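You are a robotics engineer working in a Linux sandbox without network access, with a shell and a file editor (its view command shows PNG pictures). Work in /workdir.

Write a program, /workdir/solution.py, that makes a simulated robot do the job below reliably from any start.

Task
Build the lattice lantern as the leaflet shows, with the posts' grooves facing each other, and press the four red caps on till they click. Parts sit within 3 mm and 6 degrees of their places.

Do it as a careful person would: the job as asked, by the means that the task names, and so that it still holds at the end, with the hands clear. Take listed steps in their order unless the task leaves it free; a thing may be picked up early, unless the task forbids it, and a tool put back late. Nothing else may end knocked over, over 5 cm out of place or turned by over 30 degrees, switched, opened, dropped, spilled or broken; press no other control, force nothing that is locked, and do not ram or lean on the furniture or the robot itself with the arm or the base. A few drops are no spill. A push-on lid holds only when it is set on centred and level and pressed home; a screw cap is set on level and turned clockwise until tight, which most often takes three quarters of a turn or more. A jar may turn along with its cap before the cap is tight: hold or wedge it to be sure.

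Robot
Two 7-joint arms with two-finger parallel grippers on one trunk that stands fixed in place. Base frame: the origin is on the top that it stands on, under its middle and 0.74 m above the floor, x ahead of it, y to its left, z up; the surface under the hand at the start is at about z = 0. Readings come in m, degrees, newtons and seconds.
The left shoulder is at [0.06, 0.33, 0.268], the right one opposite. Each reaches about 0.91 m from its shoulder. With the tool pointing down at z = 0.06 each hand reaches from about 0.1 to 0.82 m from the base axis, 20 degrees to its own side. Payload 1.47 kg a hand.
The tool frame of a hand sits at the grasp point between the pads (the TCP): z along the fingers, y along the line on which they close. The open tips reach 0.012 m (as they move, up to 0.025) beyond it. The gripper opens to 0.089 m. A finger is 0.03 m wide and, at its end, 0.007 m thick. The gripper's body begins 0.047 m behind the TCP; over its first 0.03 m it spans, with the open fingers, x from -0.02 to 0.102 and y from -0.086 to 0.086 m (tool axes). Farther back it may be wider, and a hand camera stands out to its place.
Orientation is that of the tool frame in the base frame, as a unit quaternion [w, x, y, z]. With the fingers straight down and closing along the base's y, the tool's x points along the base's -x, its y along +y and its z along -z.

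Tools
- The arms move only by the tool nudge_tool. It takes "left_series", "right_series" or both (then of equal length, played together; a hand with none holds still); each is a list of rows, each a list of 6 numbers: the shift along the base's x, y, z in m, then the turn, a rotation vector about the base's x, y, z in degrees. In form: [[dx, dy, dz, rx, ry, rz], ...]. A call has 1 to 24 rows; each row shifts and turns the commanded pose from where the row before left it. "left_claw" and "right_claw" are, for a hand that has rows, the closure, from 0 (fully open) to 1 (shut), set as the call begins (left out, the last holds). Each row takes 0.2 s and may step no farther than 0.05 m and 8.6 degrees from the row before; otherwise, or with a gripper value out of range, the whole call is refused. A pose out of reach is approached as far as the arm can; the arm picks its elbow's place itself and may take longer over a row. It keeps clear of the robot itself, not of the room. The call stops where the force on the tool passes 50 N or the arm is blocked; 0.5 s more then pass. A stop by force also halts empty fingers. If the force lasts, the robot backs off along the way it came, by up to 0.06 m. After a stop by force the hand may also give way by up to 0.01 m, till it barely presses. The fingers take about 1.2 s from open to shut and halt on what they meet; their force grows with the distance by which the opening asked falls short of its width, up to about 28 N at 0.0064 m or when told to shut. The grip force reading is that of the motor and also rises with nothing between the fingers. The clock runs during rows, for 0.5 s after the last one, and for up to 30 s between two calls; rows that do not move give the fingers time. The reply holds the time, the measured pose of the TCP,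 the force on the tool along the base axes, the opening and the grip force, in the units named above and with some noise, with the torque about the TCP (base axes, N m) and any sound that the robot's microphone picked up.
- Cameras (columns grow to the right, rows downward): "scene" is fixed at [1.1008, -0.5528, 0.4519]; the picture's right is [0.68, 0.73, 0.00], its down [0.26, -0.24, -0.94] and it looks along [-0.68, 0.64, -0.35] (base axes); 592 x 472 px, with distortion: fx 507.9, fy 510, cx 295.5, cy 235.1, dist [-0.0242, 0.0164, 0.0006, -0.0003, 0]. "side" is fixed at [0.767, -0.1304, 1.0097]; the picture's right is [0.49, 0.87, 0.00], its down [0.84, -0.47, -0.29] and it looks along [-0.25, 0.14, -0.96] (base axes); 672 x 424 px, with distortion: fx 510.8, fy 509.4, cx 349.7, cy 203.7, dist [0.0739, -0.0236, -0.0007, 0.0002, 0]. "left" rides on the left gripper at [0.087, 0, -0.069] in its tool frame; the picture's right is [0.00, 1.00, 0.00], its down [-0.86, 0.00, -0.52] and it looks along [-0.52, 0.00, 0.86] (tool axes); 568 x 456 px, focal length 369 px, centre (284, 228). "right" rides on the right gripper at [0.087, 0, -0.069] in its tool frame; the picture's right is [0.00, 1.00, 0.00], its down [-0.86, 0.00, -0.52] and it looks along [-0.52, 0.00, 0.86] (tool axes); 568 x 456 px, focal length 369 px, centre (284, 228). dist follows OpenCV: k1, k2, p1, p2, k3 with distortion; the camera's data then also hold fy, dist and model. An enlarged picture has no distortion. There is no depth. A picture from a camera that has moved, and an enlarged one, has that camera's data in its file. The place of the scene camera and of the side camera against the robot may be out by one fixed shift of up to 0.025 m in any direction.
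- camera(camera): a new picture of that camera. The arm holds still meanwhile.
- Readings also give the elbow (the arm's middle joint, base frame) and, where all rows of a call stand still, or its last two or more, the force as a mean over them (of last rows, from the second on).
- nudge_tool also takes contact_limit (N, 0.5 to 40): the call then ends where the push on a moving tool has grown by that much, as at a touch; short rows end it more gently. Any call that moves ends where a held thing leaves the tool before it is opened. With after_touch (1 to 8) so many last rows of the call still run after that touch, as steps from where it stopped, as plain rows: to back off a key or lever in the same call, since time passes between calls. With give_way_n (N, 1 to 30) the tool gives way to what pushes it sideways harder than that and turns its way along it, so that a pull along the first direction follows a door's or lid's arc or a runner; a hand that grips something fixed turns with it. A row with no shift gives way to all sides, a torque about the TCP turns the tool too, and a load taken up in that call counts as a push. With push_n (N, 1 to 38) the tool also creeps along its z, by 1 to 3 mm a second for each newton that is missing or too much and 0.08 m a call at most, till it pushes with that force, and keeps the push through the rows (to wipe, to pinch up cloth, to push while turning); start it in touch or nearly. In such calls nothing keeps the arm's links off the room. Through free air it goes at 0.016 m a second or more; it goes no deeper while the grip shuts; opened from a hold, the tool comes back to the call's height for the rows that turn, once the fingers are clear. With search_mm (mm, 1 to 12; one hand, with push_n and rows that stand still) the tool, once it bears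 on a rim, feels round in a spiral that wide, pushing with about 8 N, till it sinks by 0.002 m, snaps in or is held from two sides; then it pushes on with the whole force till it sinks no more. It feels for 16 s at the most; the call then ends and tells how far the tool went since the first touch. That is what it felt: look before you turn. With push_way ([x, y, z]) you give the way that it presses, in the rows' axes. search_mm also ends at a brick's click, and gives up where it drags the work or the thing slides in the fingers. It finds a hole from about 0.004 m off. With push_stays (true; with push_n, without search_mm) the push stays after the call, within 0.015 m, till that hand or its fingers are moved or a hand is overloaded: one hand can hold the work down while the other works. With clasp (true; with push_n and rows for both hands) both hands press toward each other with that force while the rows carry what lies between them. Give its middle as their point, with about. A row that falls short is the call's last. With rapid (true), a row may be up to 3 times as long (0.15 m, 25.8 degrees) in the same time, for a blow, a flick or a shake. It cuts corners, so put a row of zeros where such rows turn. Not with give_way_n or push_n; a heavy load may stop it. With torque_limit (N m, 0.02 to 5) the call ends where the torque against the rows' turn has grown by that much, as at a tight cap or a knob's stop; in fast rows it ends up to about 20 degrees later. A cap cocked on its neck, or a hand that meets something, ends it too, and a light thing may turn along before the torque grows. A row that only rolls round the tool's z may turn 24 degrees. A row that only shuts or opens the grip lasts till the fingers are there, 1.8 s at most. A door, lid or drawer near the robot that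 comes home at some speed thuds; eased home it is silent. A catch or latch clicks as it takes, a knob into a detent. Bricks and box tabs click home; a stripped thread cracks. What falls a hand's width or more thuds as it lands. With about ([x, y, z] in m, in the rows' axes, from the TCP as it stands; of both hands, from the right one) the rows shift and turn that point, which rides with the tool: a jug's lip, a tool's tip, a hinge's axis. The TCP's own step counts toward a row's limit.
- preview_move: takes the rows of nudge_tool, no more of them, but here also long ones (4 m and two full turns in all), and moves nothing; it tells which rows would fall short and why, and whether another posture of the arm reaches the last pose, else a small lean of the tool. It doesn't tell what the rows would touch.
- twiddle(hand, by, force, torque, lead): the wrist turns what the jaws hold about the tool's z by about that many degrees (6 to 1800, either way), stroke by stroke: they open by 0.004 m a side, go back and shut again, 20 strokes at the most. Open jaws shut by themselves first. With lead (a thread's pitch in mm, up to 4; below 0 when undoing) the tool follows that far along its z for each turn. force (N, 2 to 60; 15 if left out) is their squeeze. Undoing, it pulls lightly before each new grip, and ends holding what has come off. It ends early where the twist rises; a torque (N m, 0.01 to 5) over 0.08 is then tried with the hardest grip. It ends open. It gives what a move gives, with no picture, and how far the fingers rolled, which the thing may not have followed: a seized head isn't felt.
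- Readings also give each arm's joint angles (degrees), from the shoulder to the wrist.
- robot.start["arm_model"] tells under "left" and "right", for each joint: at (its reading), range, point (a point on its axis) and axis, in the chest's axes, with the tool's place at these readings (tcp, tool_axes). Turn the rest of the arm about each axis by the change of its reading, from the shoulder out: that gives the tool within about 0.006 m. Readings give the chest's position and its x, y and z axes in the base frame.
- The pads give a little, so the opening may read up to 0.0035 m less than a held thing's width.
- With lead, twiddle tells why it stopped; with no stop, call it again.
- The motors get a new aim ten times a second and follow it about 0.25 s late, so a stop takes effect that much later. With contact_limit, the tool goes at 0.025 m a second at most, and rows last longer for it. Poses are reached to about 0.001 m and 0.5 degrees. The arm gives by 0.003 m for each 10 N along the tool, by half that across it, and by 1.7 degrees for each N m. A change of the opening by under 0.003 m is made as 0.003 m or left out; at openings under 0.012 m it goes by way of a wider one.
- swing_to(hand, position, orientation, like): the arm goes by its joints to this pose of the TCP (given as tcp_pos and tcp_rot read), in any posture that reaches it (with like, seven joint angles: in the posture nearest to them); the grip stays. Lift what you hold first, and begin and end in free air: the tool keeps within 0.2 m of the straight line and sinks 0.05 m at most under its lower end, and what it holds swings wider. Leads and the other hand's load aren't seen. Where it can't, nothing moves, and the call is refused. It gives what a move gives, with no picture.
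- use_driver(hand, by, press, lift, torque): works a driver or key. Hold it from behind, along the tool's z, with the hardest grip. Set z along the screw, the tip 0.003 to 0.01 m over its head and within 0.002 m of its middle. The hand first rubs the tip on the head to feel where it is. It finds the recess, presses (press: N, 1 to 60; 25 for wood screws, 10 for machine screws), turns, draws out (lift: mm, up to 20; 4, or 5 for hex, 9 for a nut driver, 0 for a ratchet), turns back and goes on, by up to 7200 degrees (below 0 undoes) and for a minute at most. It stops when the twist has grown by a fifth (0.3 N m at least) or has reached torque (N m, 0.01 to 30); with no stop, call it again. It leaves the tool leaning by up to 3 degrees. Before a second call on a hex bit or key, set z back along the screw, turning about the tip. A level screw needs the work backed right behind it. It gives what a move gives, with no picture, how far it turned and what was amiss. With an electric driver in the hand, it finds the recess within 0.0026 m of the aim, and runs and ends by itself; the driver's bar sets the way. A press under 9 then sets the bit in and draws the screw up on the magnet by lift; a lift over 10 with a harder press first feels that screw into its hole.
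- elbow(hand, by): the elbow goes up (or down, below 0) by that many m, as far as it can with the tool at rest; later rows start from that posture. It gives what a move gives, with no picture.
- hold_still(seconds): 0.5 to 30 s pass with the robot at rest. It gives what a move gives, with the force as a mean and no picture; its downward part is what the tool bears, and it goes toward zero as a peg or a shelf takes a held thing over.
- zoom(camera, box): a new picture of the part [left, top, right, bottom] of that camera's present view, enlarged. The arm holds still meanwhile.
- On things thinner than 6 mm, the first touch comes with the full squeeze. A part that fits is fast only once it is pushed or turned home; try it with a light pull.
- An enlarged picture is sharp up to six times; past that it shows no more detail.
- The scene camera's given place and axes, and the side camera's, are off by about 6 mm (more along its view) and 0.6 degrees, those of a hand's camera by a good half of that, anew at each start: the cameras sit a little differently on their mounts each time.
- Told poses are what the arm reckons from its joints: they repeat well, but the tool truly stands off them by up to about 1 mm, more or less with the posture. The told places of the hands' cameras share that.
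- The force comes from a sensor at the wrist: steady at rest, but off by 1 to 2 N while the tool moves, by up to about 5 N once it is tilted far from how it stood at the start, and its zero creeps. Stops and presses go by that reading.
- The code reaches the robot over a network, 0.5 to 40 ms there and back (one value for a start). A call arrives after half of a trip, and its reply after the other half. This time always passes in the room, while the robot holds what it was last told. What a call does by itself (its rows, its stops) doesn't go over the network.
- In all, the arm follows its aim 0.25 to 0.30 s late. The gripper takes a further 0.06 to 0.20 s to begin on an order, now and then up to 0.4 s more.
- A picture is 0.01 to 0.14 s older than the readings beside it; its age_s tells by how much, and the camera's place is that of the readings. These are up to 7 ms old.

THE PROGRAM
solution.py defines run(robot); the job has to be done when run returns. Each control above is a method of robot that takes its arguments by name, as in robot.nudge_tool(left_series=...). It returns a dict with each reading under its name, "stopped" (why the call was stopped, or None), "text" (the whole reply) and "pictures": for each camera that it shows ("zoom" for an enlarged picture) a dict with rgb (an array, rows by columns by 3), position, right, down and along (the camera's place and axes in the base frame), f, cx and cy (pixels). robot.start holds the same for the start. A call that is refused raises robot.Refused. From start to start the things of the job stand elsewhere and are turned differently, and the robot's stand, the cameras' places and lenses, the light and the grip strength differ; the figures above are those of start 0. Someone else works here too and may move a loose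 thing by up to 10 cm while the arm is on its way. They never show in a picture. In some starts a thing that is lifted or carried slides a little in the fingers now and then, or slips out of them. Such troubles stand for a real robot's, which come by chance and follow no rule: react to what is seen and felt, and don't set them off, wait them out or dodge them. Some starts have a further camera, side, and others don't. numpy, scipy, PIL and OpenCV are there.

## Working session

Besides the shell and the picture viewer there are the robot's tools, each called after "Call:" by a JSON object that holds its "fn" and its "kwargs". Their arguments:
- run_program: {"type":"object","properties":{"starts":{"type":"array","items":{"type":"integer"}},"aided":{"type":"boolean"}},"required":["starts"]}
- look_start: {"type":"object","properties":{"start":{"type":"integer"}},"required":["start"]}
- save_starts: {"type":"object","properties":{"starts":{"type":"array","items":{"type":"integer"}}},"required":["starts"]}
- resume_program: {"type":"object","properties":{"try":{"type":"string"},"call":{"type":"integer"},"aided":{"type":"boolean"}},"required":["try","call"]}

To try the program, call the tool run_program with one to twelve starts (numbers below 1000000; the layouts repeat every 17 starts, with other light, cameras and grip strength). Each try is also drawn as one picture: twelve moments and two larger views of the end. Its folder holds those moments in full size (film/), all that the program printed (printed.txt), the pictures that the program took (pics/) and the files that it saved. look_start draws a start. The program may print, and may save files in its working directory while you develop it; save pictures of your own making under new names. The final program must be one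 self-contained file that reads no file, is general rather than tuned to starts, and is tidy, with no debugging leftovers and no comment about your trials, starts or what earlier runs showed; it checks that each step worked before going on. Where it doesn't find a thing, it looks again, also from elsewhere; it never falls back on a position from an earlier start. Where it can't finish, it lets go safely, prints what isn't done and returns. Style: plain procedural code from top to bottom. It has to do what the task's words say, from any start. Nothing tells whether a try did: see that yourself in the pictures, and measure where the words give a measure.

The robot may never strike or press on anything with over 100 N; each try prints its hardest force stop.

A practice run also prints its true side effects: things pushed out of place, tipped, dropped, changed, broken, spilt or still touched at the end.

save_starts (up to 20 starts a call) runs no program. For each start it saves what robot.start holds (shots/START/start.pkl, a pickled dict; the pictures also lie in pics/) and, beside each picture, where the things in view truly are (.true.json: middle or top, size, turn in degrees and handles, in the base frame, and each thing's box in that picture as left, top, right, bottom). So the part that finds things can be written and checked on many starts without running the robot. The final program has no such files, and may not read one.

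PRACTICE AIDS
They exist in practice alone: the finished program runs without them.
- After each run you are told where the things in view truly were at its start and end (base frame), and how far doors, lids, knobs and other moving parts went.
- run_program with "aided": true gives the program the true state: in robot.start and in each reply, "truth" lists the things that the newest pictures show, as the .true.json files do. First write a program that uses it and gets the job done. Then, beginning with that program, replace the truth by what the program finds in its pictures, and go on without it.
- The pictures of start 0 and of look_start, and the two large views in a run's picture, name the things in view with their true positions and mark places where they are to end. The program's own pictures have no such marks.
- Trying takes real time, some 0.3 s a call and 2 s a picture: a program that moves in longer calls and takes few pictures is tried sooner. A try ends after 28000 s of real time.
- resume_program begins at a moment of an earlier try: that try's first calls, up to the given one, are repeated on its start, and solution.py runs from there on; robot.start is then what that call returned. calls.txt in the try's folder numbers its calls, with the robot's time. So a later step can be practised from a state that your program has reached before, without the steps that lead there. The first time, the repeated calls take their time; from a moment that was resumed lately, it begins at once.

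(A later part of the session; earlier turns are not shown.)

```bash
cd /workdir && cat src/40_room.py src/50_move.py
```

```text
# ---------------------------------------------------------------- keeping clear of things

def tool(hand):
    w, x, y, z = NOW[hand + "_tcp_rot"]
    pose = shift(*NOW[hand + "_tcp_pos"])
    pose[:3, :3] = Rotation.from_quat([x, y, z, w]).as_matrix()
    return pose


def joints_now(hand):
    return NOW[hand + "_joint angles"] * ARMS[hand]["sign"]


def other(hand):
    return HANDS[hand == "left"]


def standing(*but):
    """Kind and pose of each known thing that is not in a hand, but for the parts named."""
    left_out = [*but, *(ARMS[hand]["held"] for hand in HANDS)]
    return [(part["kind"], part["pose"]) for part in PARTS if all(part is not p for p in left_out)]


def arm_balls(hand, joints):
    """For each row of joint angles, the middles of balls that cover the arm from the shoulder to the wrist."""
    links = chain(ARMS[hand], joints)[:, ARM_BALLS[:, 0].astype(int)]
    return np.einsum("nkab,kb->nka", links[..., :3, :3], ARMS[hand]["balls"]) + links[..., :3, 3]


def map_room(hand, *but, parked=False):
    """Gathers points on all that this hand and its arm must keep clear of, with the other arm as it is or parked."""
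    idle = other(hand)
    joints = ARMS[idle]["rest"] if parked else joints_now(idle)
    column = [np.r_[place, z] for place in ((0.02, 0), ARMS[idle]["point"][0, :2]) for z in np.arange(0, 0.3, 0.05)]
    mast = [[0.02, 0, z] for z in np.arange(0.3, 0.9, 0.05)]
    balls = np.r_[arm_balls(idle, joints)[0], column, mast]
    ball = BALL * unit([way for way in np.array(list(np.ndindex(3, 3, 3))) - 1 if way.any()])
    gripper = carry(chain(ARMS[idle], joints)[0, 7], box_corners(hand_boxes(FULL_OPENING)))
    ROOM["cloud"] = np.concatenate([carry(pose, SHAPES[kind]["skin"]) for kind, pose in standing(*but)]
                                   + [(balls[:, None] + ball).reshape(-1, 3), gripper.reshape(-1, 3)])
    ROOM["tree"] = KDTree(ROOM["cloud"])


def arm_room(hand, joints):
    """For each row of joint angles, how far the arm stays from things, the table, the walls and its own hand."""
    balls = arm_balls(hand, joints)
    room = ROOM["tree"].query(balls, distance_upper_bound=BALL + 0.04)[0] - BALL
    room = np.minimum(room, balls[..., 2] - BALL - MAT_TOP - 0.01)
    local = carry(inv(ROOM["mat"]), balls)
    room = np.minimum(room, np.minimum(WALLS[0] + local[..., 0], WALLS[1] - local[..., 1]) - BALL).min(axis=1)
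    poses = chain(ARMS[hand], joints)[:, 7]
    room = np.minimum(room, norm(poses[:, :2, 3] - ARMS[hand]["point"][0, :2], axis=1) - 0.17)
    if not any(part["kind"] == "leaflet" for part in PARTS):
        room = np.minimum(room, 0.075 - balls[:, 0, 0])
    return room


def distance_to(boxes, points):
    """How far these boxes stay from these points, up to 0.03."""
    points = points[((points > boxes[:, 0].min(axis=0) - 0.03) & (points < boxes[:, 1].max(axis=0) + 0.03)).all(axis=1)]
    beyond = np.maximum(np.maximum(boxes[:, 0, None] - points, points - boxes[:, 1, None]), 0)
    return np.sqrt(np.einsum("ijk,ijk->ij", beyond, beyond).min(initial=0.03 ** 2))


def box_room(pose, boxes):
    """How far these boxes stay from things."""
    return distance_to(boxes, (ROOM["cloud"] - pose[:3, 3]) @ pose[:3, :3])


def floor_room(pose, boxes):
    """How far these boxes stay above the table, the mat and whatever may lie on them unseen."""
    corners = carry(pose, box_corners(boxes))
    return (corners[..., 2] - np.maximum(ground(corners, 0.002), ROOM["unknown up to"])).min()


def part_boxes(kind):
    return np.array([[body.min(axis=(0, 1)), body.max(axis=(0, 1))] for body in SHAPES[kind]["bodies"]])


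def hand_room(hand, pose):
    """How far the hand as it is now, and what it holds, would stay from things at this pose."""
    arm, things = ARMS[hand], [(pose, hand_boxes(NOW[hand + "_width"]))]
    if arm["held"]:
        things += [(shift(z=-sag) @ pose @ arm["hold"], part_boxes(arm["held"]["kind"])) for sag in (0, SAG)]
    rooms = [min(box_room(*thing), floor_room(*thing)) for thing in things]
    return min(*rooms[:2], max(rooms[-1], 0) + 0.008)


def postures(hand, *poses):
    """Finds postures with the arm clear for each of the first poses, and from there for the further ones beside it.

    Returns how awkward each of them is (inf: none was found), and the joint angles for each list of poses.
    """
    arm, poses = ARMS[hand], np.reshape(poses, (len(poses), -1, 4, 4))
    best, cost = np.zeros(poses.shape[:2] + (7,)), np.full(poses.shape[1], np.inf)
    near = (norm(poses[..., :3, 3] - 0.25 * poses[..., :3, 2] - arm["point"][0], axis=2) < 0.76).all(axis=0)
    for roll, wrist_side in ((0, 1), (30, 1), (0, -1), (-30, 1), (60, 1), (30, -1), (-30, -1)):
        found, awkward = best.copy(), np.where(near & (cost > 0.5), abs(roll) / 200 + 0.3 * (wrist_side < 0), np.inf)
        for number, goals in enumerate(poses):
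            live = np.flatnonzero(awkward < cost)
            if len(live):
                start = found[0, live] if number else first_guess(hand, goals[live], roll * arm["side"], wrist_side)
                joints, spare = solve_arm(hand, goals[live], start)
                room = np.where((spare > 0) & (np.abs(joints - start).max(axis=1) < 55), arm_room(hand, joints), 0)
                tight = np.maximum(1 - spare / 20, 0) + np.maximum(1 - room / 0.03, 0) + (joints[:, 4] / 240) ** 2
                found[number, live] = joints
                awkward[live] += np.where(room > 0.01, 0.7 * tight, np.inf)
        better = awkward < cost
        best[:, better], cost[better] = found[:, better], awkward[better]
    return cost, best


def way_clear(hand, start, end):
    """Whether the arm can swing by its joints from one posture to another."""
    count = int(np.abs(end - start).max() / 3) + 3
    joints = np.linspace(start, end, count)
    poses = chain(ARMS[hand], joints)[:, 7]
    arm = arm_room(hand, joints)
    if arm.min() < min(0.008, arm[0] - 0.003, arm[-1] - 0.003):
        return False
    need = min(0.02, 0.8 * hand_room(hand, poses[0]), 0.8 * hand_room(hand, poses[-1]))
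    return need > 0.003 and all(hand_room(hand, poses[i]) > need
                                for i in sorted(range(1, count - 1), key=lambda i: abs(i - count / 2)))


def lifted(hand, joints):
    """The same posture with the hand higher: raised straight, or swung up by the shoulder and the elbow."""
    raised, spare = solve_arm(hand, [shift(z=z) @ chain(ARMS[hand], joints)[0, 7] for z in (0.06, 0.12)], joints)
    shoulder = np.minimum([12, 28, 45], max(joints[1] + 40, 0))
    return [*raised[spare > 0], *(joints - [0, up, 0, all_up - up, 0, 0, 0] for all_up, up in zip((12, 28, 45), shoulder))]


def route(hand, start, end):
    """The postures to swing through to the end one, or None. Ways grow from both ends until two of them meet."""
    arm, rng = ARMS[hand], np.random.default_rng(0)
    if way_clear(hand, start, end):
        return [end]
    ways, plain = ([[start]], [[end]]), [lifted(hand, joints) + [arm["rest"]] for joints in (start, end)]
    for side in (0, 1) * 100:
        way = ways[side][0 if plain[side] else rng.integers(len(ways[side]))]
        stop = plain[side].pop(0) if plain[side] else way[-1] + rng.normal(size=7) * [15, 12, 0, 12, 10, 15, 15]
        pose = chain(arm, stop)[0, 7]
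        if (solve_arm(hand, pose, stop)[1][0] > -5 and hand_room(hand, pose) > 0.012 and arm_room(hand, stop)[0] > 0.01
                and way_clear(hand, way[-1], stop)):
            ways[side].append(way + [stop])
            for meeting in ways[1 - side][:8]:
                if way_clear(hand, stop, meeting[-1]):
                    first, second = (way + [stop], meeting)[::1 - 2 * side]
                    return first[1:] + second[::-1]
    return None


# ---------------------------------------------------------------- moving

class Setback(Exception):
    """A step did not work; the part is tried again."""


class Lost(Setback):
    """A thing is not where it should be; the work area is surveyed again."""


@contextmanager
def shunning(hand, pose):
    """After a setback on the way to this tool pose, later plans prefer other poses."""
    try:
        yield
    except Setback:
        ARMS[hand]["shunned"].append(pose)
        raise


def call(name, **arguments):
    try:
        reply = getattr(NOW["robot"], name)(**arguments)
    except NOW["robot"].Refused as refusal:
        raise Setback(f"a move was refused: {refusal}") from None
    NOW.update(reply, clicks=NOW["clicks"] + any(word in str(reply.get("heard")) for word in ("click", "snap")))
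    return reply


def nudge(hand, rows, **options):
    """Plays rows of shifts and turns. Returns whether they were stopped."""
    for first in range(0, len(rows), 24):
        if call("nudge_tool", **{hand + "_series": np.array(rows[first:first + 24], float).tolist()}, **options)["stopped"]:
            return True
    return False


def step_to(hand, pose):
    """The shift and the turn (degrees) from the tool's measured pose to this one, in the base's axes."""
    now = tool(hand)
    return np.r_[pose[:3, 3] - now[:3, 3], Rotation.from_matrix(pose[:3, :3] @ now[:3, :3].T).as_rotvec(degrees=True)]


def slide(hand, pose, speed=0.1, **options):
    """Moves straight to a pose. Returns whether something stopped it."""
    step = step_to(hand, pose)
    count = int(max(norm(step[:3]) / (0.2 * speed), norm(step[3:]) / 5)) + 1
    return nudge(hand, [step / count] * count, **options)


def glide(hand, pose, speed=0.1):
    """Moves straight to a pose through free air. With a part in the hand, it minds the slightest touch."""
    if slide(hand, pose, speed, **(dict(contact_limit=6) if ARMS[hand]["held"] else {})):
        raise Setback("the arm was stopped on its way")


def swing(hand, joints, pose, halvings=3):
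    """Swings by the joints to this posture and tool pose; in two halves where the way is long, bowed or refused."""
    stops = np.linspace(joints_now(hand), joints, 11)
    poses = chain(ARMS[hand], stops)[:, 7]
    path, reply = poses[:, :3, 3], None
    if not halvings or (np.abs(joints - stops[0]).max() < 130 and path[:, 2].min() > path[[0, -1], 2].min() - 0.03
                        and norm(path - np.linspace(path[0], path[-1], 11), axis=1).max() < 0.15):
        x, y, z, w = Rotation.from_matrix(pose[:3, :3]).as_quat().tolist()
        try:
            reply = call("swing_to", hand=hand, position=pose[:3, 3].tolist(), orientation=[w, x, y, z],
                         like=(joints * ARMS[hand]["sign"]).tolist())
        except Setback:
            if not halvings:
                raise
    if reply is None:
        swing(hand, stops[5], poses[5], halvings - 1)
        swing(hand, joints, pose, halvings - 1)
    elif reply["stopped"]:
        raise Setback("the arm was stopped on its way")


def can_slide(hand, pose, room=0.006):
    """Whether the tool can stand at this nearby pose, with the arm bent much as it is now."""
    joints, spare = solve_arm(hand, pose, joints_now(hand))
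    return (spare[0] > -4 and np.abs(joints - joints_now(hand)).max() < 60 and arm_room(hand, joints)[0] > 0.005
            and hand_room(hand, pose) > room)


def back_off(hand):
    """Moves a hand that stands very close to something to where it has more room."""
    now = tool(hand)
    room = hand_room(hand, now)
    if room < 0.005:
        for reach, way in product((0.02, 0.04, 0.07, 0.11), [(0, 0, 1), -now[:3, 2], *STAR]):
            poses = [shift(*np.multiply(way, part)) @ now for part in np.linspace(0, reach, 7)[1:]]
            if can_slide(hand, poses[-1], 0.008) and all(hand_room(hand, pose) >= 0.9 * room for pose in poses):
                return glide(hand, poses[-1], 0.04)


def travel(hand, pose, joints=None):
    """Brings the tool to a pose through free air: straight if it is near, else by a swing."""
    distance, angle = gap(tool(hand), pose)
    if distance < 0.13 and angle < 12 and (joints is None or np.abs(joints - joints_now(hand)).max() < 35):
        ends = min(hand_room(hand, tool(hand)), hand_room(hand, pose), 0.01)
        if all(hand_room(hand, tool(hand) @ twist(untwist(inv(tool(hand)) @ pose) * k / 6)) > 0.7 * ends for k in range(1, 6)):
            glide(hand, pose)
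            if gap(tool(hand), pose)[0] < 0.005:
                return
    if joints is None:
        (cost,), ((joints,),) = postures(hand, pose)
        if cost == np.inf:
            raise Setback("a pose is out of reach")
    back_off(hand)
    stops = route(hand, joints_now(hand), joints)
    if stops is None:
        raise Setback("no clear way was found")
    for stop in stops:
        swing(hand, stop, pose if stop is stops[-1] else chain(ARMS[hand], stop)[0, 7])


def open_to(hand, width):
    if abs(NOW[hand + "_width"] - width) > 0.001:
        nudge(hand, [[0] * 6], **{hand + "_claw": float(np.clip(1 - width / FULL_OPENING, 0, 1))})


def park(hand):
    if np.abs(joints_now(hand) - ARMS[hand]["rest"]).max() > 5:
        map_room(hand)
        travel(hand, chain(ARMS[hand], ARMS[hand]["rest"])[0, 7], ARMS[hand]["rest"])


def take_turn(hand, *but):
    """Gets the other arm out of this one's way."""
    park(other(hand))
    map_room(hand, *but)
```

```bash
cd /workdir && cat src/55_look.py
```

```text
# ---------------------------------------------------------------- looking

def to_view(picture):
    pose = shift(*picture["position"])
    pose[:3, :3] = Rotation.from_matrix(np.transpose([picture["right"], picture["down"], picture["along"]])).as_matrix()
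    return dict(pose=pose, f=picture["f"], centre=np.array([picture["cx"], picture["cy"]]) - 0.5,
                image=np.float32(picture["rgb"]), clear=np.ones(picture["rgb"].shape[:2], np.float32), held=[])


def blank_out(view, corners):
    pixels = np.clip(project(view, corners)[0], -3e4, 3e4)
    cv2.fillConvexPoly(view["clear"], cv2.convexHull(pixels.astype(np.int32)), 0)


def mount_view(view, margin=0.002):
    """Places a hand camera's view by the present mount, and masks the fingers out."""
    view["pose"] = view["tool"] @ ARMS[view["camera"]]["mount"]
    view["clear"] = np.pad(np.ones(np.subtract(view["image"].shape[:2], 4), np.float32), 2)
    for corners in box_corners(hand_boxes(view["width"])[:8] + [[-margin], [margin]]):
        blank_out(view, carry(view["tool"], corners))
    return view


def zoom(camera, lens, points):
    """A picture enlarged to these points, by a camera that stands and sees as lens says."""
    size = np.array(lens["image"].shape[1::-1])
    pixels = np.clip(project(lens, points)[0], 0, size)
    half = np.clip((np.ptp(pixels, axis=0) / size).max() / 2 + 0.04, 0.09, 0.5) * size
    middle = np.clip((pixels.min(axis=0) + pixels.max(axis=0)) / 2, half, size - half)
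    box = np.rint([*(middle - half), *(middle + half)]).astype(int).tolist()
    return call("zoom", camera=camera, box=box)["pictures"]["zoom"]


def snap(hand, points=None):
    """A picture from a hand's camera, enlarged to these points if any are given."""
    nudge(hand, [[0] * 6])
    arm = ARMS[hand]
    if points is None:
        picture = call("camera", camera=hand)["pictures"][hand]
    else:
        picture = zoom(hand, dict(arm["lens"], pose=tool(hand) @ arm["mount"]), points)
    view = to_view(picture)
    pose = view["pose"] @ inv(TOLD_MOUNT)
    pose[:3, 3] = tool(hand)[:3, 3]
    view.update(camera=hand, tool=pose, width=NOW[hand + "_width"])
    if arm["held"]:
        view["held"] = [(arm["held"]["kind"], pose @ arm["hold"])]
    view["call"] = NOW["calls"]  #DBG
    return mount_view(view, 0.002 if arm["calibrated"] else 0.006)


def snap_scene(points):
    """A picture from the fixed camera, enlarged to these points, with the grippers masked out."""
    lens = ROOM["scene"]
    view = to_view(zoom("scene", dict(lens, pose=lens["error"] @ lens["pose"]), points))
    view.update(camera="scene", pose=lens["error"] @ view["pose"])
    for hand in HANDS:
        for corners in carry(tool(hand), box_corners(hand_boxes(NOW[hand + "_width"]))):
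            blank_out(view, corners)
    view["call"] = NOW["calls"]  #DBG
    view["hands"] = [(tool(h), NOW[h + "_width"]) for h in HANDS]  #DBG
    return view


def place_scene_camera():
    """Finds how far the fixed camera stands off its told place, from the things that it sees."""
    items = [(kind, pose) for kind, pose in standing() if kind in STEPS or kind == "base"]
    view = snap_scene(carry(ROOM["mat"], square(*(MAT_HALF + 0.1)) @ np.eye(2, 3)))
    for wide, angle in ((14, 0.5), (4, 0.5), (2, 0.2)):
        motion, support, _ = fit([view], items, [], (wide, wide, wide, angle, angle, angle))
        view["pose"], ROOM["scene"]["error"] = inv(motion) @ view["pose"], inv(motion) @ ROOM["scene"]["error"]
    ROOM["scene"]["placed"] = support > 0.5
    dbg("scene camera", mmdeg(ROOM["scene"]["error"]), support)  #DBG


def aimed(hand, point, distance, yaw, pitch):
    """The tool pose from which the camera looks at a point from this distance."""
    pose = pointing(yaw, pitch)
    return shift(*(point - carry(pose @ ARMS[hand]["mount"], [0, 0, distance]))) @ pose


def go_to(choices, drawbacks):
    """Takes an open hand to the best of these (hand, pose) that can be reached. Returns that hand, or None."""
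    costs = np.array(drawbacks, float)
    for number, (hand, pose) in enumerate(choices):
        map_room(hand, parked=True)
        costs[number] += 3 * bool(ARMS[hand]["held"])
        costs[number] += (postures(hand, pose)[0][0] + 2 * norm(pose[:2, 3] - ARMS[hand]["point"][0, :2])
                          if hand_room(hand, pose) > 0.015 else np.inf)
    for number in np.argsort(costs)[:np.isfinite(costs).sum()]:
        hand, pose = choices[number]
        with suppress(Setback):
            take_turn(hand)
            if not ARMS[hand]["held"]:
                open_to(hand, FULL_OPENING)
            travel(hand, pose)
            return hand
    return None


def snap_from(choices, drawbacks):
    """A picture from the best of these (hand, pose), in a list that is empty if none can be reached."""
    hand = go_to(choices, drawbacks)
    return [snap(hand)] if hand else []


def survey(variant=0):
    """Pictures of the whole work area from above. Other variants look from other places."""
    views = []
    yaw = heading(ROOM["mat"]) + 180 + (0, 50, -50)[variant % 3]
    for across, along, pitch in ((-0.25, 0.13, -5), (0.06, 0.13, 31), (0.05, 0.37, 31), (-0.07, 0.3, 25),
                                 (-0.25, -0.1, -5), (0.06, -0.1, 31), (0.05, -0.35, 31), (-0.07, -0.28, 25)):
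        point = carry(ROOM["mat"], [across, along + (0, 0.09, -0.09)[variant % 3], 0])
        views += snap_from([(hand, aimed(hand, point, 0.56 if pitch < 0 else 0.46, yaw, pitch - less))
                            for hand in HANDS for less in (0, 12)], [0, 1, 0, 1])
    return views


def calibrate(hand, part):
    """Finds where the hand's camera truly sits, from pictures of a part taken all round it."""
    arm, kind, pose = ARMS[hand], part["kind"], part["pose"]
    middle = carry(pose, SHAPES[kind]["middle"])
    outward = np.degrees(np.arctan2(*(middle - arm["point"][0])[1::-1]))
    views, pivot = [], shift(*middle)
    for yaw, pitch in ((180, 19), (180, -12), (235, 12), (305, 12), (125, 12), (55, 12)):
        views += snap_from([(hand, aimed(hand, middle, distance, outward + yaw, pitch + tilt))
                            for distance, tilt in ((0.29, 0), (0.35, 0), (0.32, -12), (0.32, 12))], [0, 0.3, 0.6, 0.6])

    def misfit(x):
        mount, moved = arm["mount"] @ twist(x[:6]), pose @ twist(x[6:])
        return np.concatenate([x[:6] / np.repeat([0.006, 0.012], 3)] + [
            weight @ untwist(inv(pivot) @ view["pose"] @ inv(view["tool"] @ mount) @ moved @ inv(found) @ pivot)
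            for view, found, weight in sightings])

    for margin, doubt in ((0.006, (6, 6, 6, 1, 1, 1.5)), (0.002, (1.5, 1.5, 1.5, 0.4, 0.4, 0.4))):
        sightings = []
        for view in views:
            motion, support, information = fit([mount_view(view, margin)], [(kind, pose)], standing(part), doubt, pivot)
            scatter = 0.1 * inv(information) + np.diag(np.repeat([0.00015, 0.0005], 3) ** 2)
            if support > 0.5:
                sightings.append((view, motion @ pose, np.linalg.cholesky(inv(scatter)).T))
        if len(sightings) < 4:
            return
        result = least_squares(misfit, np.zeros(12), x_scale=1e-3, loss="soft_l1")
        arm["mount"], pose = arm["mount"] @ twist(result.x[:6]), pose @ twist(result.x[6:])
    arm["calibrated"] = np.std(result.fun) < 2.5
    dbg("calibrated", hand, len(sightings), len(views), np.std(result.fun), mmdeg(inv(TOLD_MOUNT) @ arm["mount"]), "part", mmdeg(pose))  #DBG


def take_stock(views, kinds, wanted=None):
    """Replaces what is known of the loose parts of these kinds by what the views show.

    Parts of the wanted kind may lie anyhow. Others that they may hide are still kept clear of where they were.
    """
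    kept = [part for part in PARTS if part["kind"] not in kinds or "seat" in part
            or any(part is arm["held"] for arm in ARMS.values())]
    before = standing(*kept)
    PARTS[:] = kept
    for kind in kinds:
        missing = COUNTS[kind] - sum(part["kind"] == kind for part in PARTS)
        if not missing:
            continue
        area = (ROOM["mat"] @ shift(-0.25), (0.1, 0.15)) if kind == "leaflet" else (ROOM["mat"], MAT_HALF + 0.12)
        doubted = [pose for name, pose in ROOM["doubted"] if name == kind]
        guesses, boxes = [(pose, 0) for name, pose in before if name == kind], []
        if kind == wanted:
            guesses += [(goals[0], 0) for goals in free_seats(kind).values()]
            boxes = [(ROOM["mat"] @ shift(z=0.05), (*area[1], 0.05)), (loose("base")[0]["pose"] @ shift(z=0.14), (0.1, 0.1, 0.06))]
        poses = find(views, kind, missing + len(doubted), standing(), *area, guesses, boxes)
        poses = ([pose for pose in poses if all(apart(kind, pose, p)[0] > 0.012 for p in doubted)] or poses)[:missing]
        if wanted not in (None, kind):
            unseen = [old for old, _ in guesses if all(apart(kind, old, pose)[0] > 0.02 for pose in poses)]
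            poses = (poses + unseen)[:missing]
        PARTS.extend(dict(kind=kind, pose=pose) for pose in poses)
        for pose in poses if kind + " rack" in SHAPES and ARMS["left"]["calibrated"] and len(built()) < 2 else []:
            rack = shift(*pose[:2, 3], MAT_TOP) @ turn("z", heading(ROOM["mat"]))
            if pose[2, 2] > 0.9 and all(gap(rack, known)[0] > 0.01 for _, known in standing()):
                PARTS.append(dict(kind=kind + " rack", pose=rack))
        dbg("stock", kind, len(poses), "of", missing, *[mmdeg(p) for p in poses])  #DBG


def first_survey():
    """Finds the mat and the large things on it, looking again from elsewhere if need be. Returns the views."""
    views = []
    for variant in range(3):
        views += survey(variant)
        mat = find_mat(views, ROOM["mat"], 0.3, np.arange(-90, 90, 3)) if variant else ROOM["mat"]
        mat = None if mat is None else find_mat(views, mat, 0.06, np.arange(-5, 5.1, 0.5))
        if mat is not None:
            ROOM["mat"] = mat
            for camera, lens in (("scene", ROOM["scene"]), *((hand, ARMS[hand]["lens"]) for hand in HANDS)):
                TONES[camera] = mat_tone([view["image"] for view in views if view["camera"] == camera] + [lens["image"]])
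            take_stock(views, ("base", "frame", "post", "panel", "leaflet"))
            if loose("base") and (loose("leaflet") or variant == 2):
                return views
    raise Lost("the lantern's base is not seen")


def get_ready(robot):
    """Lifts the hands, calibrates their cameras and finds the parts."""
    NOW.update(robot.start, robot=robot, clicks=0)
    make_shapes()
    make_grips()
    for hand in HANDS:
        ARMS[hand] = dict(read_arm(robot.start, hand), lens=to_view(robot.start["pictures"][hand]), mount=TOLD_MOUNT,
                          calibrated=False, held=None, shunned=[])
    ahead = shift(0.45)
    mat = find_mat([to_view(picture) for picture in robot.start["pictures"].values()], ahead, 0.4, np.arange(-90, 90, 3))
    ROOM.update({"mat": ahead if mat is None else mat, "unknown up to": 0.27, "doubted": [], "fumbled": [],
                 "scene": dict(to_view(robot.start["pictures"]["scene"]), error=np.eye(4), placed=False)})
    for hand in HANDS:
        slide(hand, shift(z=max(0.38 - tool(hand)[2, 3], 0)) @ tool(hand))
    for hand in HANDS:
        park(hand)
    views = first_survey()
    ROOM["unknown up to"] = 0.07
    for hand in HANDS[::-1]:
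        for board in sorted(loose("base") + loose("frame"), key=lambda part: norm(part["pose"][:3, 3] - ARMS[hand]["point"][0])):
            if not ARMS[hand]["calibrated"]:
                calibrate(hand, board)
    views = [mount_view(view) for view in views]
    NOW["dbg survey"] = [_slim(v) for v in views]  #DBG
    ROOM["mat"] = find_mat(views, ROOM["mat"], 0.03, np.arange(-1, 1.1, 0.25))
    take_stock(views, tuple(COUNTS))
    ROOM["unknown up to"] = 0
    place_scene_camera()
```

```bash
cd /workdir && cat src/60_plan.py
```

```text
# ---------------------------------------------------------------- planning how a part gets to its seat

def built():
    """The base and the parts that are built onto it."""
    return [part for part in PARTS if part["kind"] == "base" or "seat" in part]


def loose(kind):
    return [part for part in PARTS if part["kind"] == kind and "seat" not in part]


def free_seats(kind):
    """For each empty seat of this kind, by its number, the poses in which a part fills it."""
    base, step = loose("base")[0]["pose"], STEPS[kind]
    taken = [part["seat"] for part in PARTS if part["kind"] == kind and "seat" in part]
    return {seat: np.array([base @ turn("z", 90 * seat) @ shift(*step["at"]) @ turn("z", yaw)
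                            for yaw in range(0, 360, step["same"])])
            for seat in range(COUNTS[kind]) if seat not in taken}


def squared(kind, pose):
    """The pose of a round part, rolled about its axis to a set turn; that of any other part as it is."""
    if kind not in ROUND:
        return pose
    x = carry(inv(pose), pose[:3, 3] + (ROOM["mat"][:3, 0] if abs(pose[2, 2]) > 0.98 else [0, 0, 1]))
    return pose @ turn("z", np.degrees(np.arctan2(x[1], x[0])))


def plain_grips(kind):
    """A part's grips: its pose in the hand, the tool's pose as it closes on it, the width, the openings and a cost.

    A cup that is upside down is best taken at a slant, so that it can be laid on its side.
    """
    facings = dict(r=[turn("z", yaw) for yaw in range(0, 360, 30)], x=[turn("z", 90), turn("z", -90)],
                   y=[np.eye(4), turn("z", 180)], z=[turn("x", 90), turn("x", -90)])
    grips = []
    for (axis, width, centre, depths, asides, extra), quarter in product(GRIPS[kind], range(4 if kind == "frame" else 1)):
        middle, palm = turn("z", 90 * quarter) @ shift(*np.divide(centre, 1000)), hand_boxes(width / 1000)[10:]
        for facing, pitch, depth, aside in product(facings[axis], range(0, 360, 15), depths, asides):
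            at, back = middle @ facing @ turn("y", pitch), shift(aside / 1000, 0, depth / 1000 - finger_tip(width / 1000))
            hold = inv(at @ back)
            cost = extra + 0.6 * depths.index(depth) + 25 * max(hold[2, 2] - 0.7, 0) * (kind == "cup")
            if distance_to(palm, carry(hold, SHAPES[kind]["skin"])) > 0.003:
                grips += [dict(hold=hold, grab=at @ turn("x", lean) @ back, width=width / 1000, plays=(0.024, 0.014, 0.007),
                               jam=0, slope=0.65, cost=cost + abs(lean) / 15)
                          for lean in ((0, 15, -15) if kind == "rail" else (0,))]
    return grips


def hooking_grips():
    """Grips for a fallen panel: one finger goes at a slant under an edge, and the panel turns in as the fingers shut."""
    middle, grips = shift(*SHAPES["panel"]["middle"]), []
    for facing, aside, pitch, depth in product((0, 180), (0, 0.03, -0.03), (0, 30, -30), (0.014, 0.007)):
        edge = shift(aside, 0, 0.097) @ turn("z", facing) @ turn("y", 180)
        reach = turn("y", pitch) @ shift(z=depth - 0.016 * abs(np.tan(np.radians(pitch))) / 2 - finger_tip(0.006))
        hold, cost = inv(edge @ reach), 1 + 30 * abs(aside) + abs(pitch) / 20 + 100 * (0.014 - depth)
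        for quarter, side, lean, clear in product(range(4), (1, -1), (0, 15, 30, 45), (0.006, 0.003)):
            under = shift(y=-0.003 * side) @ turn("x", side * lean) @ shift(y=(0.013 - clear) * side)
            grips.append(dict(hold=hold, grab=middle @ turn("y", 90 * quarter) @ inv(middle) @ edge @ under @ reach,
                              width=0.006, plays=(0.02,), jam=0.015, slope=0.42, cost=cost + lean / 20 + 0.006 / clear))
    return grips


def make_grips():
    for kind in STEPS:
        SHAPES[kind]["grips"] = plain_grips(kind)
    SHAPES["panel"]["hooks"] = hooking_grips()


def swept_hand(width, back=BACK):
    """The boxes that the hand sweeps as it draws back along the fingers."""
    return hand_boxes(width) - [[0, 0, back], [0, 0, 0]]


def access(hand, poses, *moves):
    """The cost of working at each tool pose, and the joint angles there, drawn back from it and after each move."""
    cost, joints = postures(hand, poses, poses @ shift(z=-BACK), *(move @ poses for move in moves))
    for shunned in ARMS[hand]["shunned"]:
        cost += 1.5 * (np.abs(poses - shunned).max(axis=(1, 2)) < 0.1) + (norm((poses - shunned)[:, :3, 3], axis=1) < 0.02)
    stretch = norm(poses[:, :2, 3] - ARMS[hand]["point"][0, :2], axis=1)
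    return cost + 2.5 * (1 + poses[:, 2, 2]) + 6 * np.maximum(stretch - 0.55, 0), joints


def in_sight(hand, pose, point):
    """Whether nothing stands between the camera, at this tool pose, and a point."""
    line = np.linspace(point, (pose @ ARMS[hand]["mount"])[:3, 3], 24)[3:]
    return ROOM["tree"].query(line)[0].min() > 0.008


def pickings(hand, kind, pose):
    """The ways in which this hand can take a part that lies at this pose."""
    ways = []
    fallen = kind == "panel" and pose[2, 2] < 0.97
    for grip in SHAPES[kind]["grips"] + (SHAPES[kind]["hooks"] if fallen else []):
        if pose[2, :3] @ grip["grab"][:3, 2] > -grip["slope"]:
            continue
        grab = pose @ grip["grab"]
        back = grab @ shift(z=-BACK)
        if floor_room(grab, hand_boxes(grip["width"])) < 0.001 or box_room(back, hand_boxes(FULL_OPENING)) < 0.006:
            continue
        if any(box_room(shift(z=z) @ grab, hand_boxes(grip["width"])) < 0.003 for z in (0.025, 0.05, 0.075)):
            continue
        for play in grip["plays"]:
            opening = grip["width"] + play
            room = box_room(grab, swept_hand(opening)) if floor_room(grab, hand_boxes(opening)) > 0.001 else 0
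            if room > play / 5:
                cost = grip["cost"] + max(1 - room / 0.008, 0) + 0.004 / play + 3 * abs(grab[2, 1])
                cost += 2 * (not in_sight(hand, back, carry(grab, [0, 0, 0.01])))
                ways.append(dict(grip, hand=hand, opening=opening, cost=cost))
                break
    if not ways:
        return []
    costs, (_, drawn, _) = access(hand, np.array([pose @ way["grab"] for way in ways]), shift(z=0.06))
    return [dict(way, cost=way["cost"] + cost, joints=joints) for way, cost, joints in zip(ways, costs, drawn) if cost < np.inf]


def placing(hand, hold, width, goals, depth, drop):
    """The best way to set a held part into one of these poses, or None: the goal, and how far above it to let go."""
    goals = goals[(goals @ inv(hold))[:, 2, 2] < 0.1]
    if not len(goals):
        return None
    poses = goals @ inv(hold)
    costs, (_, _, above) = access(hand, poses, shift(z=depth + HOVER))
    best, hand_out = dict(cost=np.inf), swept_hand(width + RELEASE)
    for number in np.argsort(costs):
        for rise in np.arange(0, drop + 0.001, 0.002):
            cost, pose = costs[number] + rise * 100, shift(z=rise) @ poses[number]
            if cost >= best["cost"]:
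                break
            room = box_room(pose, hand_out) if floor_room(pose, hand_out) > 0.0005 else 0
            if room > 0.001 and all(box_room(shift(z=z) @ pose, hand_boxes(width)) > 0.001 for z in (0.015, 0.03, 0.05)):
                cost += max(1 - room / 0.006, 0) + 1.5 * (pose[2, 0] < -0.8)
                best = min(best, dict(cost=cost, goal=goals[number], rise=rise, joints=above[number]), key=cost_of)
    return best if best["cost"] < np.inf else None


def seating(hand, kind, hold, width):
    """For each free seat that this hand can fill with a part so held, the best way.

    A post that cannot go in with its grooves facing the others is stood there anyhow, to be taken again from above.
    """
    ways, step = {}, STEPS[kind]
    for seat, goals in free_seats(kind).items():
        way = placing(hand, hold, width, goals, step["depth"], step["drop"])
        if not way and kind == "post":
            way = placing(hand, hold, width, goals @ [turn("z", yaw) for yaw in (90, 180, 270)], step["depth"], 0)
            way = way and dict(way, cost=way["cost"] + DETOUR / 2)
        if way:
            ways[seat] = way
    return ways


def transfers(kind, part, pose, known):
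    """The best way to take the part from this pose for each free seat, and for laying it down (seat None)."""
    seats = free_seats(kind)
    best = {seat: dict(cost=100 * DETOUR) for seat in [*seats, None]}
    for hand in HANDS:
        map_room(hand, part, parked=True)
        for way in sorted(pickings(hand, kind, pose), key=cost_of)[:40]:
            if way["cost"] > max(best[seat]["cost"] for seat in seats):
                break
            key = (hand, way["hold"].tobytes())
            if key not in known:
                known[key] = seating(hand, kind, way["hold"], way["width"])
            for seat, then in [*known[key].items(), (None, dict(cost=DETOUR))]:
                best[seat] = min(best[seat], dict(way, part=part, seat=seat, cost=way["cost"] + then["cost"]), key=cost_of)
    return best


def fumbles(part):
    """How often a part has been taken in vain from where it lies."""
    return sum(kind == part["kind"] and apart(kind, pose, part["pose"])[0] < 0.004 for kind, pose in ROOM["fumbled"])


def choose(kind):
    """The next transfer of a part of this kind (or None), and the parts that cannot be taken where they lie.

    The seats are shared out so that the other parts can follow. Those at the sides, the easiest to reach, come last.
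    """
    table, stuck, known, seats = [], [], {}, free_seats(kind)
    for part in loose(kind):
        part["pose"] = squared(kind, part["pose"])
        ways = transfers(kind, part, part["pose"], known)
        table.append([min(ways[seat], ways[None], key=cost_of) for seat in seats])
        if fumbles(part) > 1 or all("part" not in way for way in table[-1]):
            stuck.append(part)
    aside = [abs((inv(ROOM["mat"]) @ (goals[0] - loose("base")[0]["pose"]))[1, 3]) > 0.027 for goals in seats.values()]
    pairs = zip(*linear_sum_assignment([[way["cost"] for way in row] for row in table]))
    ways = [dict(table[row][column], cost=table[row][column]["cost"] + 10 * aside[column]) for row, column in pairs]
    return min((way for way in ways if "part" in way), key=cost_of, default=None), stuck


def free_places(kind, rests):
    """Poses in which a part rests on the mat, clear of all else: five lists, each with all its turns, the best first."""
    spots = grid(ROOM["mat"], MAT_HALF, 0.02).reshape(-1, 3) + [0, 0, MAT_TOP]
    things, skin = KDTree(ROOM["cloud"][ROOM["cloud"][:, 2] < 0.1, :2]), SHAPES[kind]["skin"]
    reach = np.max([norm(spots - ARMS[hand]["point"][0], axis=1) for hand in HANDS], axis=0)
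    places = [[] for _ in range(5)]
    for rest, yaw in product(rests, range(0, 360, 45)):
        pose = turn("z", heading(ROOM["mat"]) + yaw) @ resting(kind, rest)
        outline = spots[:, None] + carry(pose, skin[::len(skin) // 120 + 1])
        room = things.query(outline[..., :2], distance_upper_bound=0.06)[0].min(axis=1).clip(0, 0.06)
        cost = np.where((room > 0.01) & ground(outline, -0.012).all(axis=1), reach - 3 * room, np.inf)
        for some in places:
            if cost.min() < np.inf:
                spot = spots[cost.argmin()]
                some.append(shift(*spot) @ pose)
                cost[norm(spots - spot, axis=1) < 0.1] = np.inf
    return places


def stopover(hand):
    """The way to lay the held part down: so that it can be taken to a seat, else where it was taken, else as it hangs."""
    arm, known = ARMS[hand], {}
    part, kind = arm["held"], arm["held"]["kind"]
    rolls = np.array([turn("z", roll) for roll in range(0, 360, 30 if kind in ROUND else 90 if kind == "post" else 360)])
    rests = [tilt for tilt, _, _ in SHAPES[kind]["rests"][kind in ("post", "panel"):]] + [turn("x", -90)] * (kind == "rail")

    def setting(pose, extra=0):
        map_room(hand, parked=True)
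        way = placing(hand, arm["hold"], arm["width"], pose @ rolls, 0.025, 0.008)
        return [dict(way, cost=way["cost"] + extra)] if way else []

    ways = setting(part["pose"], DETOUR + 5 * fumbles(part))
    for places in free_places(kind, rests):
        for way in [way for pose in places for way in setting(pose)]:
            onward = transfers(kind, part, squared(kind, way["goal"]), known)
            ways.append(dict(way, cost=way["cost"] + min(map(cost_of, onward.values()))))
        if any(way["cost"] < 6 for way in ways):
            break
    if not ways:
        ways = [way for places in free_places(kind, [pointing(0) @ arm["hold"]]) for pose in places for way in setting(pose)]
    if not ways:
        raise Setback("there is no free spot")
    return min(ways, key=cost_of)


def drag_paths(part):
    """The paths along which a part can be drawn over what it lies on, shortest first: length, corner and end."""
    kind, mat = part["kind"], ROOM["mat"]
    skin, middle = carry(part["pose"], SHAPES[kind]["skin"]), carry(part["pose"], SHAPES[kind]["middle"])
    low = skin[skin[:, 2] < MAT_TOP - 0.005]
    here = carry(inv(mat), middle)[:2]
    bounds = TABLE if len(low) else np.array([0.01 - MAT_HALF, MAT_HALF - 0.01])

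    def room(offset):
        place = here + offset @ mat[:3, :2]
        if (place < np.minimum(bounds[0], here) - 1e-6).any() or (place > np.maximum(bounds[1], here) + 1e-6).any():
            return -1
        rooms = [outside(name, carry(inv(pose), skin + offset)).min() for name, pose in standing(part)
                 if norm(carry(pose, SHAPES[name]["middle"]) - middle - offset) < SHAPES[name]["radius"] + 0.08]
        return min([(np.abs(carry(inv(mat), low + offset)[:, :2]) - MAT_HALF).max(axis=1).min(initial=1), *rooms])

    def walk(start, step, count):
        return list(takewhile(lambda offset: room(offset) > need, (start + step * n for n in range(1, count))))

    start = np.zeros(3)
    need = np.clip(room(start) - 0.001, -0.004, 0.004)
    corners = [start, *walk(start, 0.02 * mat[:3, 1], 20), *walk(start, -0.02 * mat[:3, 1], 20)]
    paths = [(norm(corner) + norm(end - corner), corner, end) for corner in corners
             for end in [corner, *walk(corner, 0.002 * mat[:3, 0], 50)[::-4], *walk(corner, -0.002 * mat[:3, 0], 50)[::-4]]]
    return sorted((path for path in paths if path[0] > 0.005), key=lambda path: path[0])


def touching(part, corner, end):
    """The best way to rest the shut fingers on a part while it is drawn along a path: hand, tool pose and joints."""
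    kind, pose = part["kind"], part["pose"]
    skin, middle = carry(pose, SHAPES[kind]["skin"]), carry(pose, SHAPES[kind]["middle"])
    top = shift(*middle[:2], skin[np.argsort(norm(skin[:, :2] - middle[:2], axis=1))[:30], 2].max())
    lengthwise = np.degrees(np.arctan2(*pose[1::-1, 2 if kind in ROUND else 0]))
    turns = list(product(range(0, 360, 45), (0, 15, -15, 30, -30)))
    poses = np.array([top @ pointing(lengthwise + yaw) @ turn("x", lean) @ shift(0, 0.007 * np.sign(lean), -finger_tip(0))
                      for yaw, lean in turns])
    shifts = [shift(*offset) for offset in (*np.linspace(0 * corner, corner, 9), *np.linspace(corner, end, 4))]
    ways = [dict(cost=np.inf)]
    for hand in HANDS:
        map_room(hand, part, parked=True)
        costs, (_, drawn, *_) = access(hand, poses, shifts[4], shifts[8], shifts[-1], shifts[-1] @ shift(z=BACK))
        ways += [dict(hand=hand, touch=touch, joints=joints, cost=cost + 2 * (yaw % 180 != 0))
                 for touch, joints, cost, (yaw, _) in zip(poses, drawn, costs, turns)
                 if cost < np.inf and all(box_room(moved @ touch, swept_hand(0)) > 0.002 for moved in shifts)]
    return min(ways, key=cost_of)


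def dragging(part):
    """The best way to draw a low part to where it can be gripped, or None."""
    kind, best, known, longest = part["kind"], dict(cost=np.inf), {}, 1
    if carry(part["pose"], SHAPES[kind]["corners"])[:, 2].max() > 0.06:
        return None
    for length, corner, end in drag_paths(part):
        if length > longest:
            break
        onward = min(transfers(kind, part, squared(kind, shift(*end) @ part["pose"]), known).values(), key=cost_of)
        if "part" in onward and onward["cost"] < best["cost"]:
            way = touching(part, corner, end)
            best = min(best, dict(way, path=(corner, end), cost=onward["cost"] + way["cost"] / 4 + 4 * length), key=cost_of)
            longest = min(longest, length + 0.05 if best["cost"] < np.inf else 1)
    return best if "hand" in best else None
```

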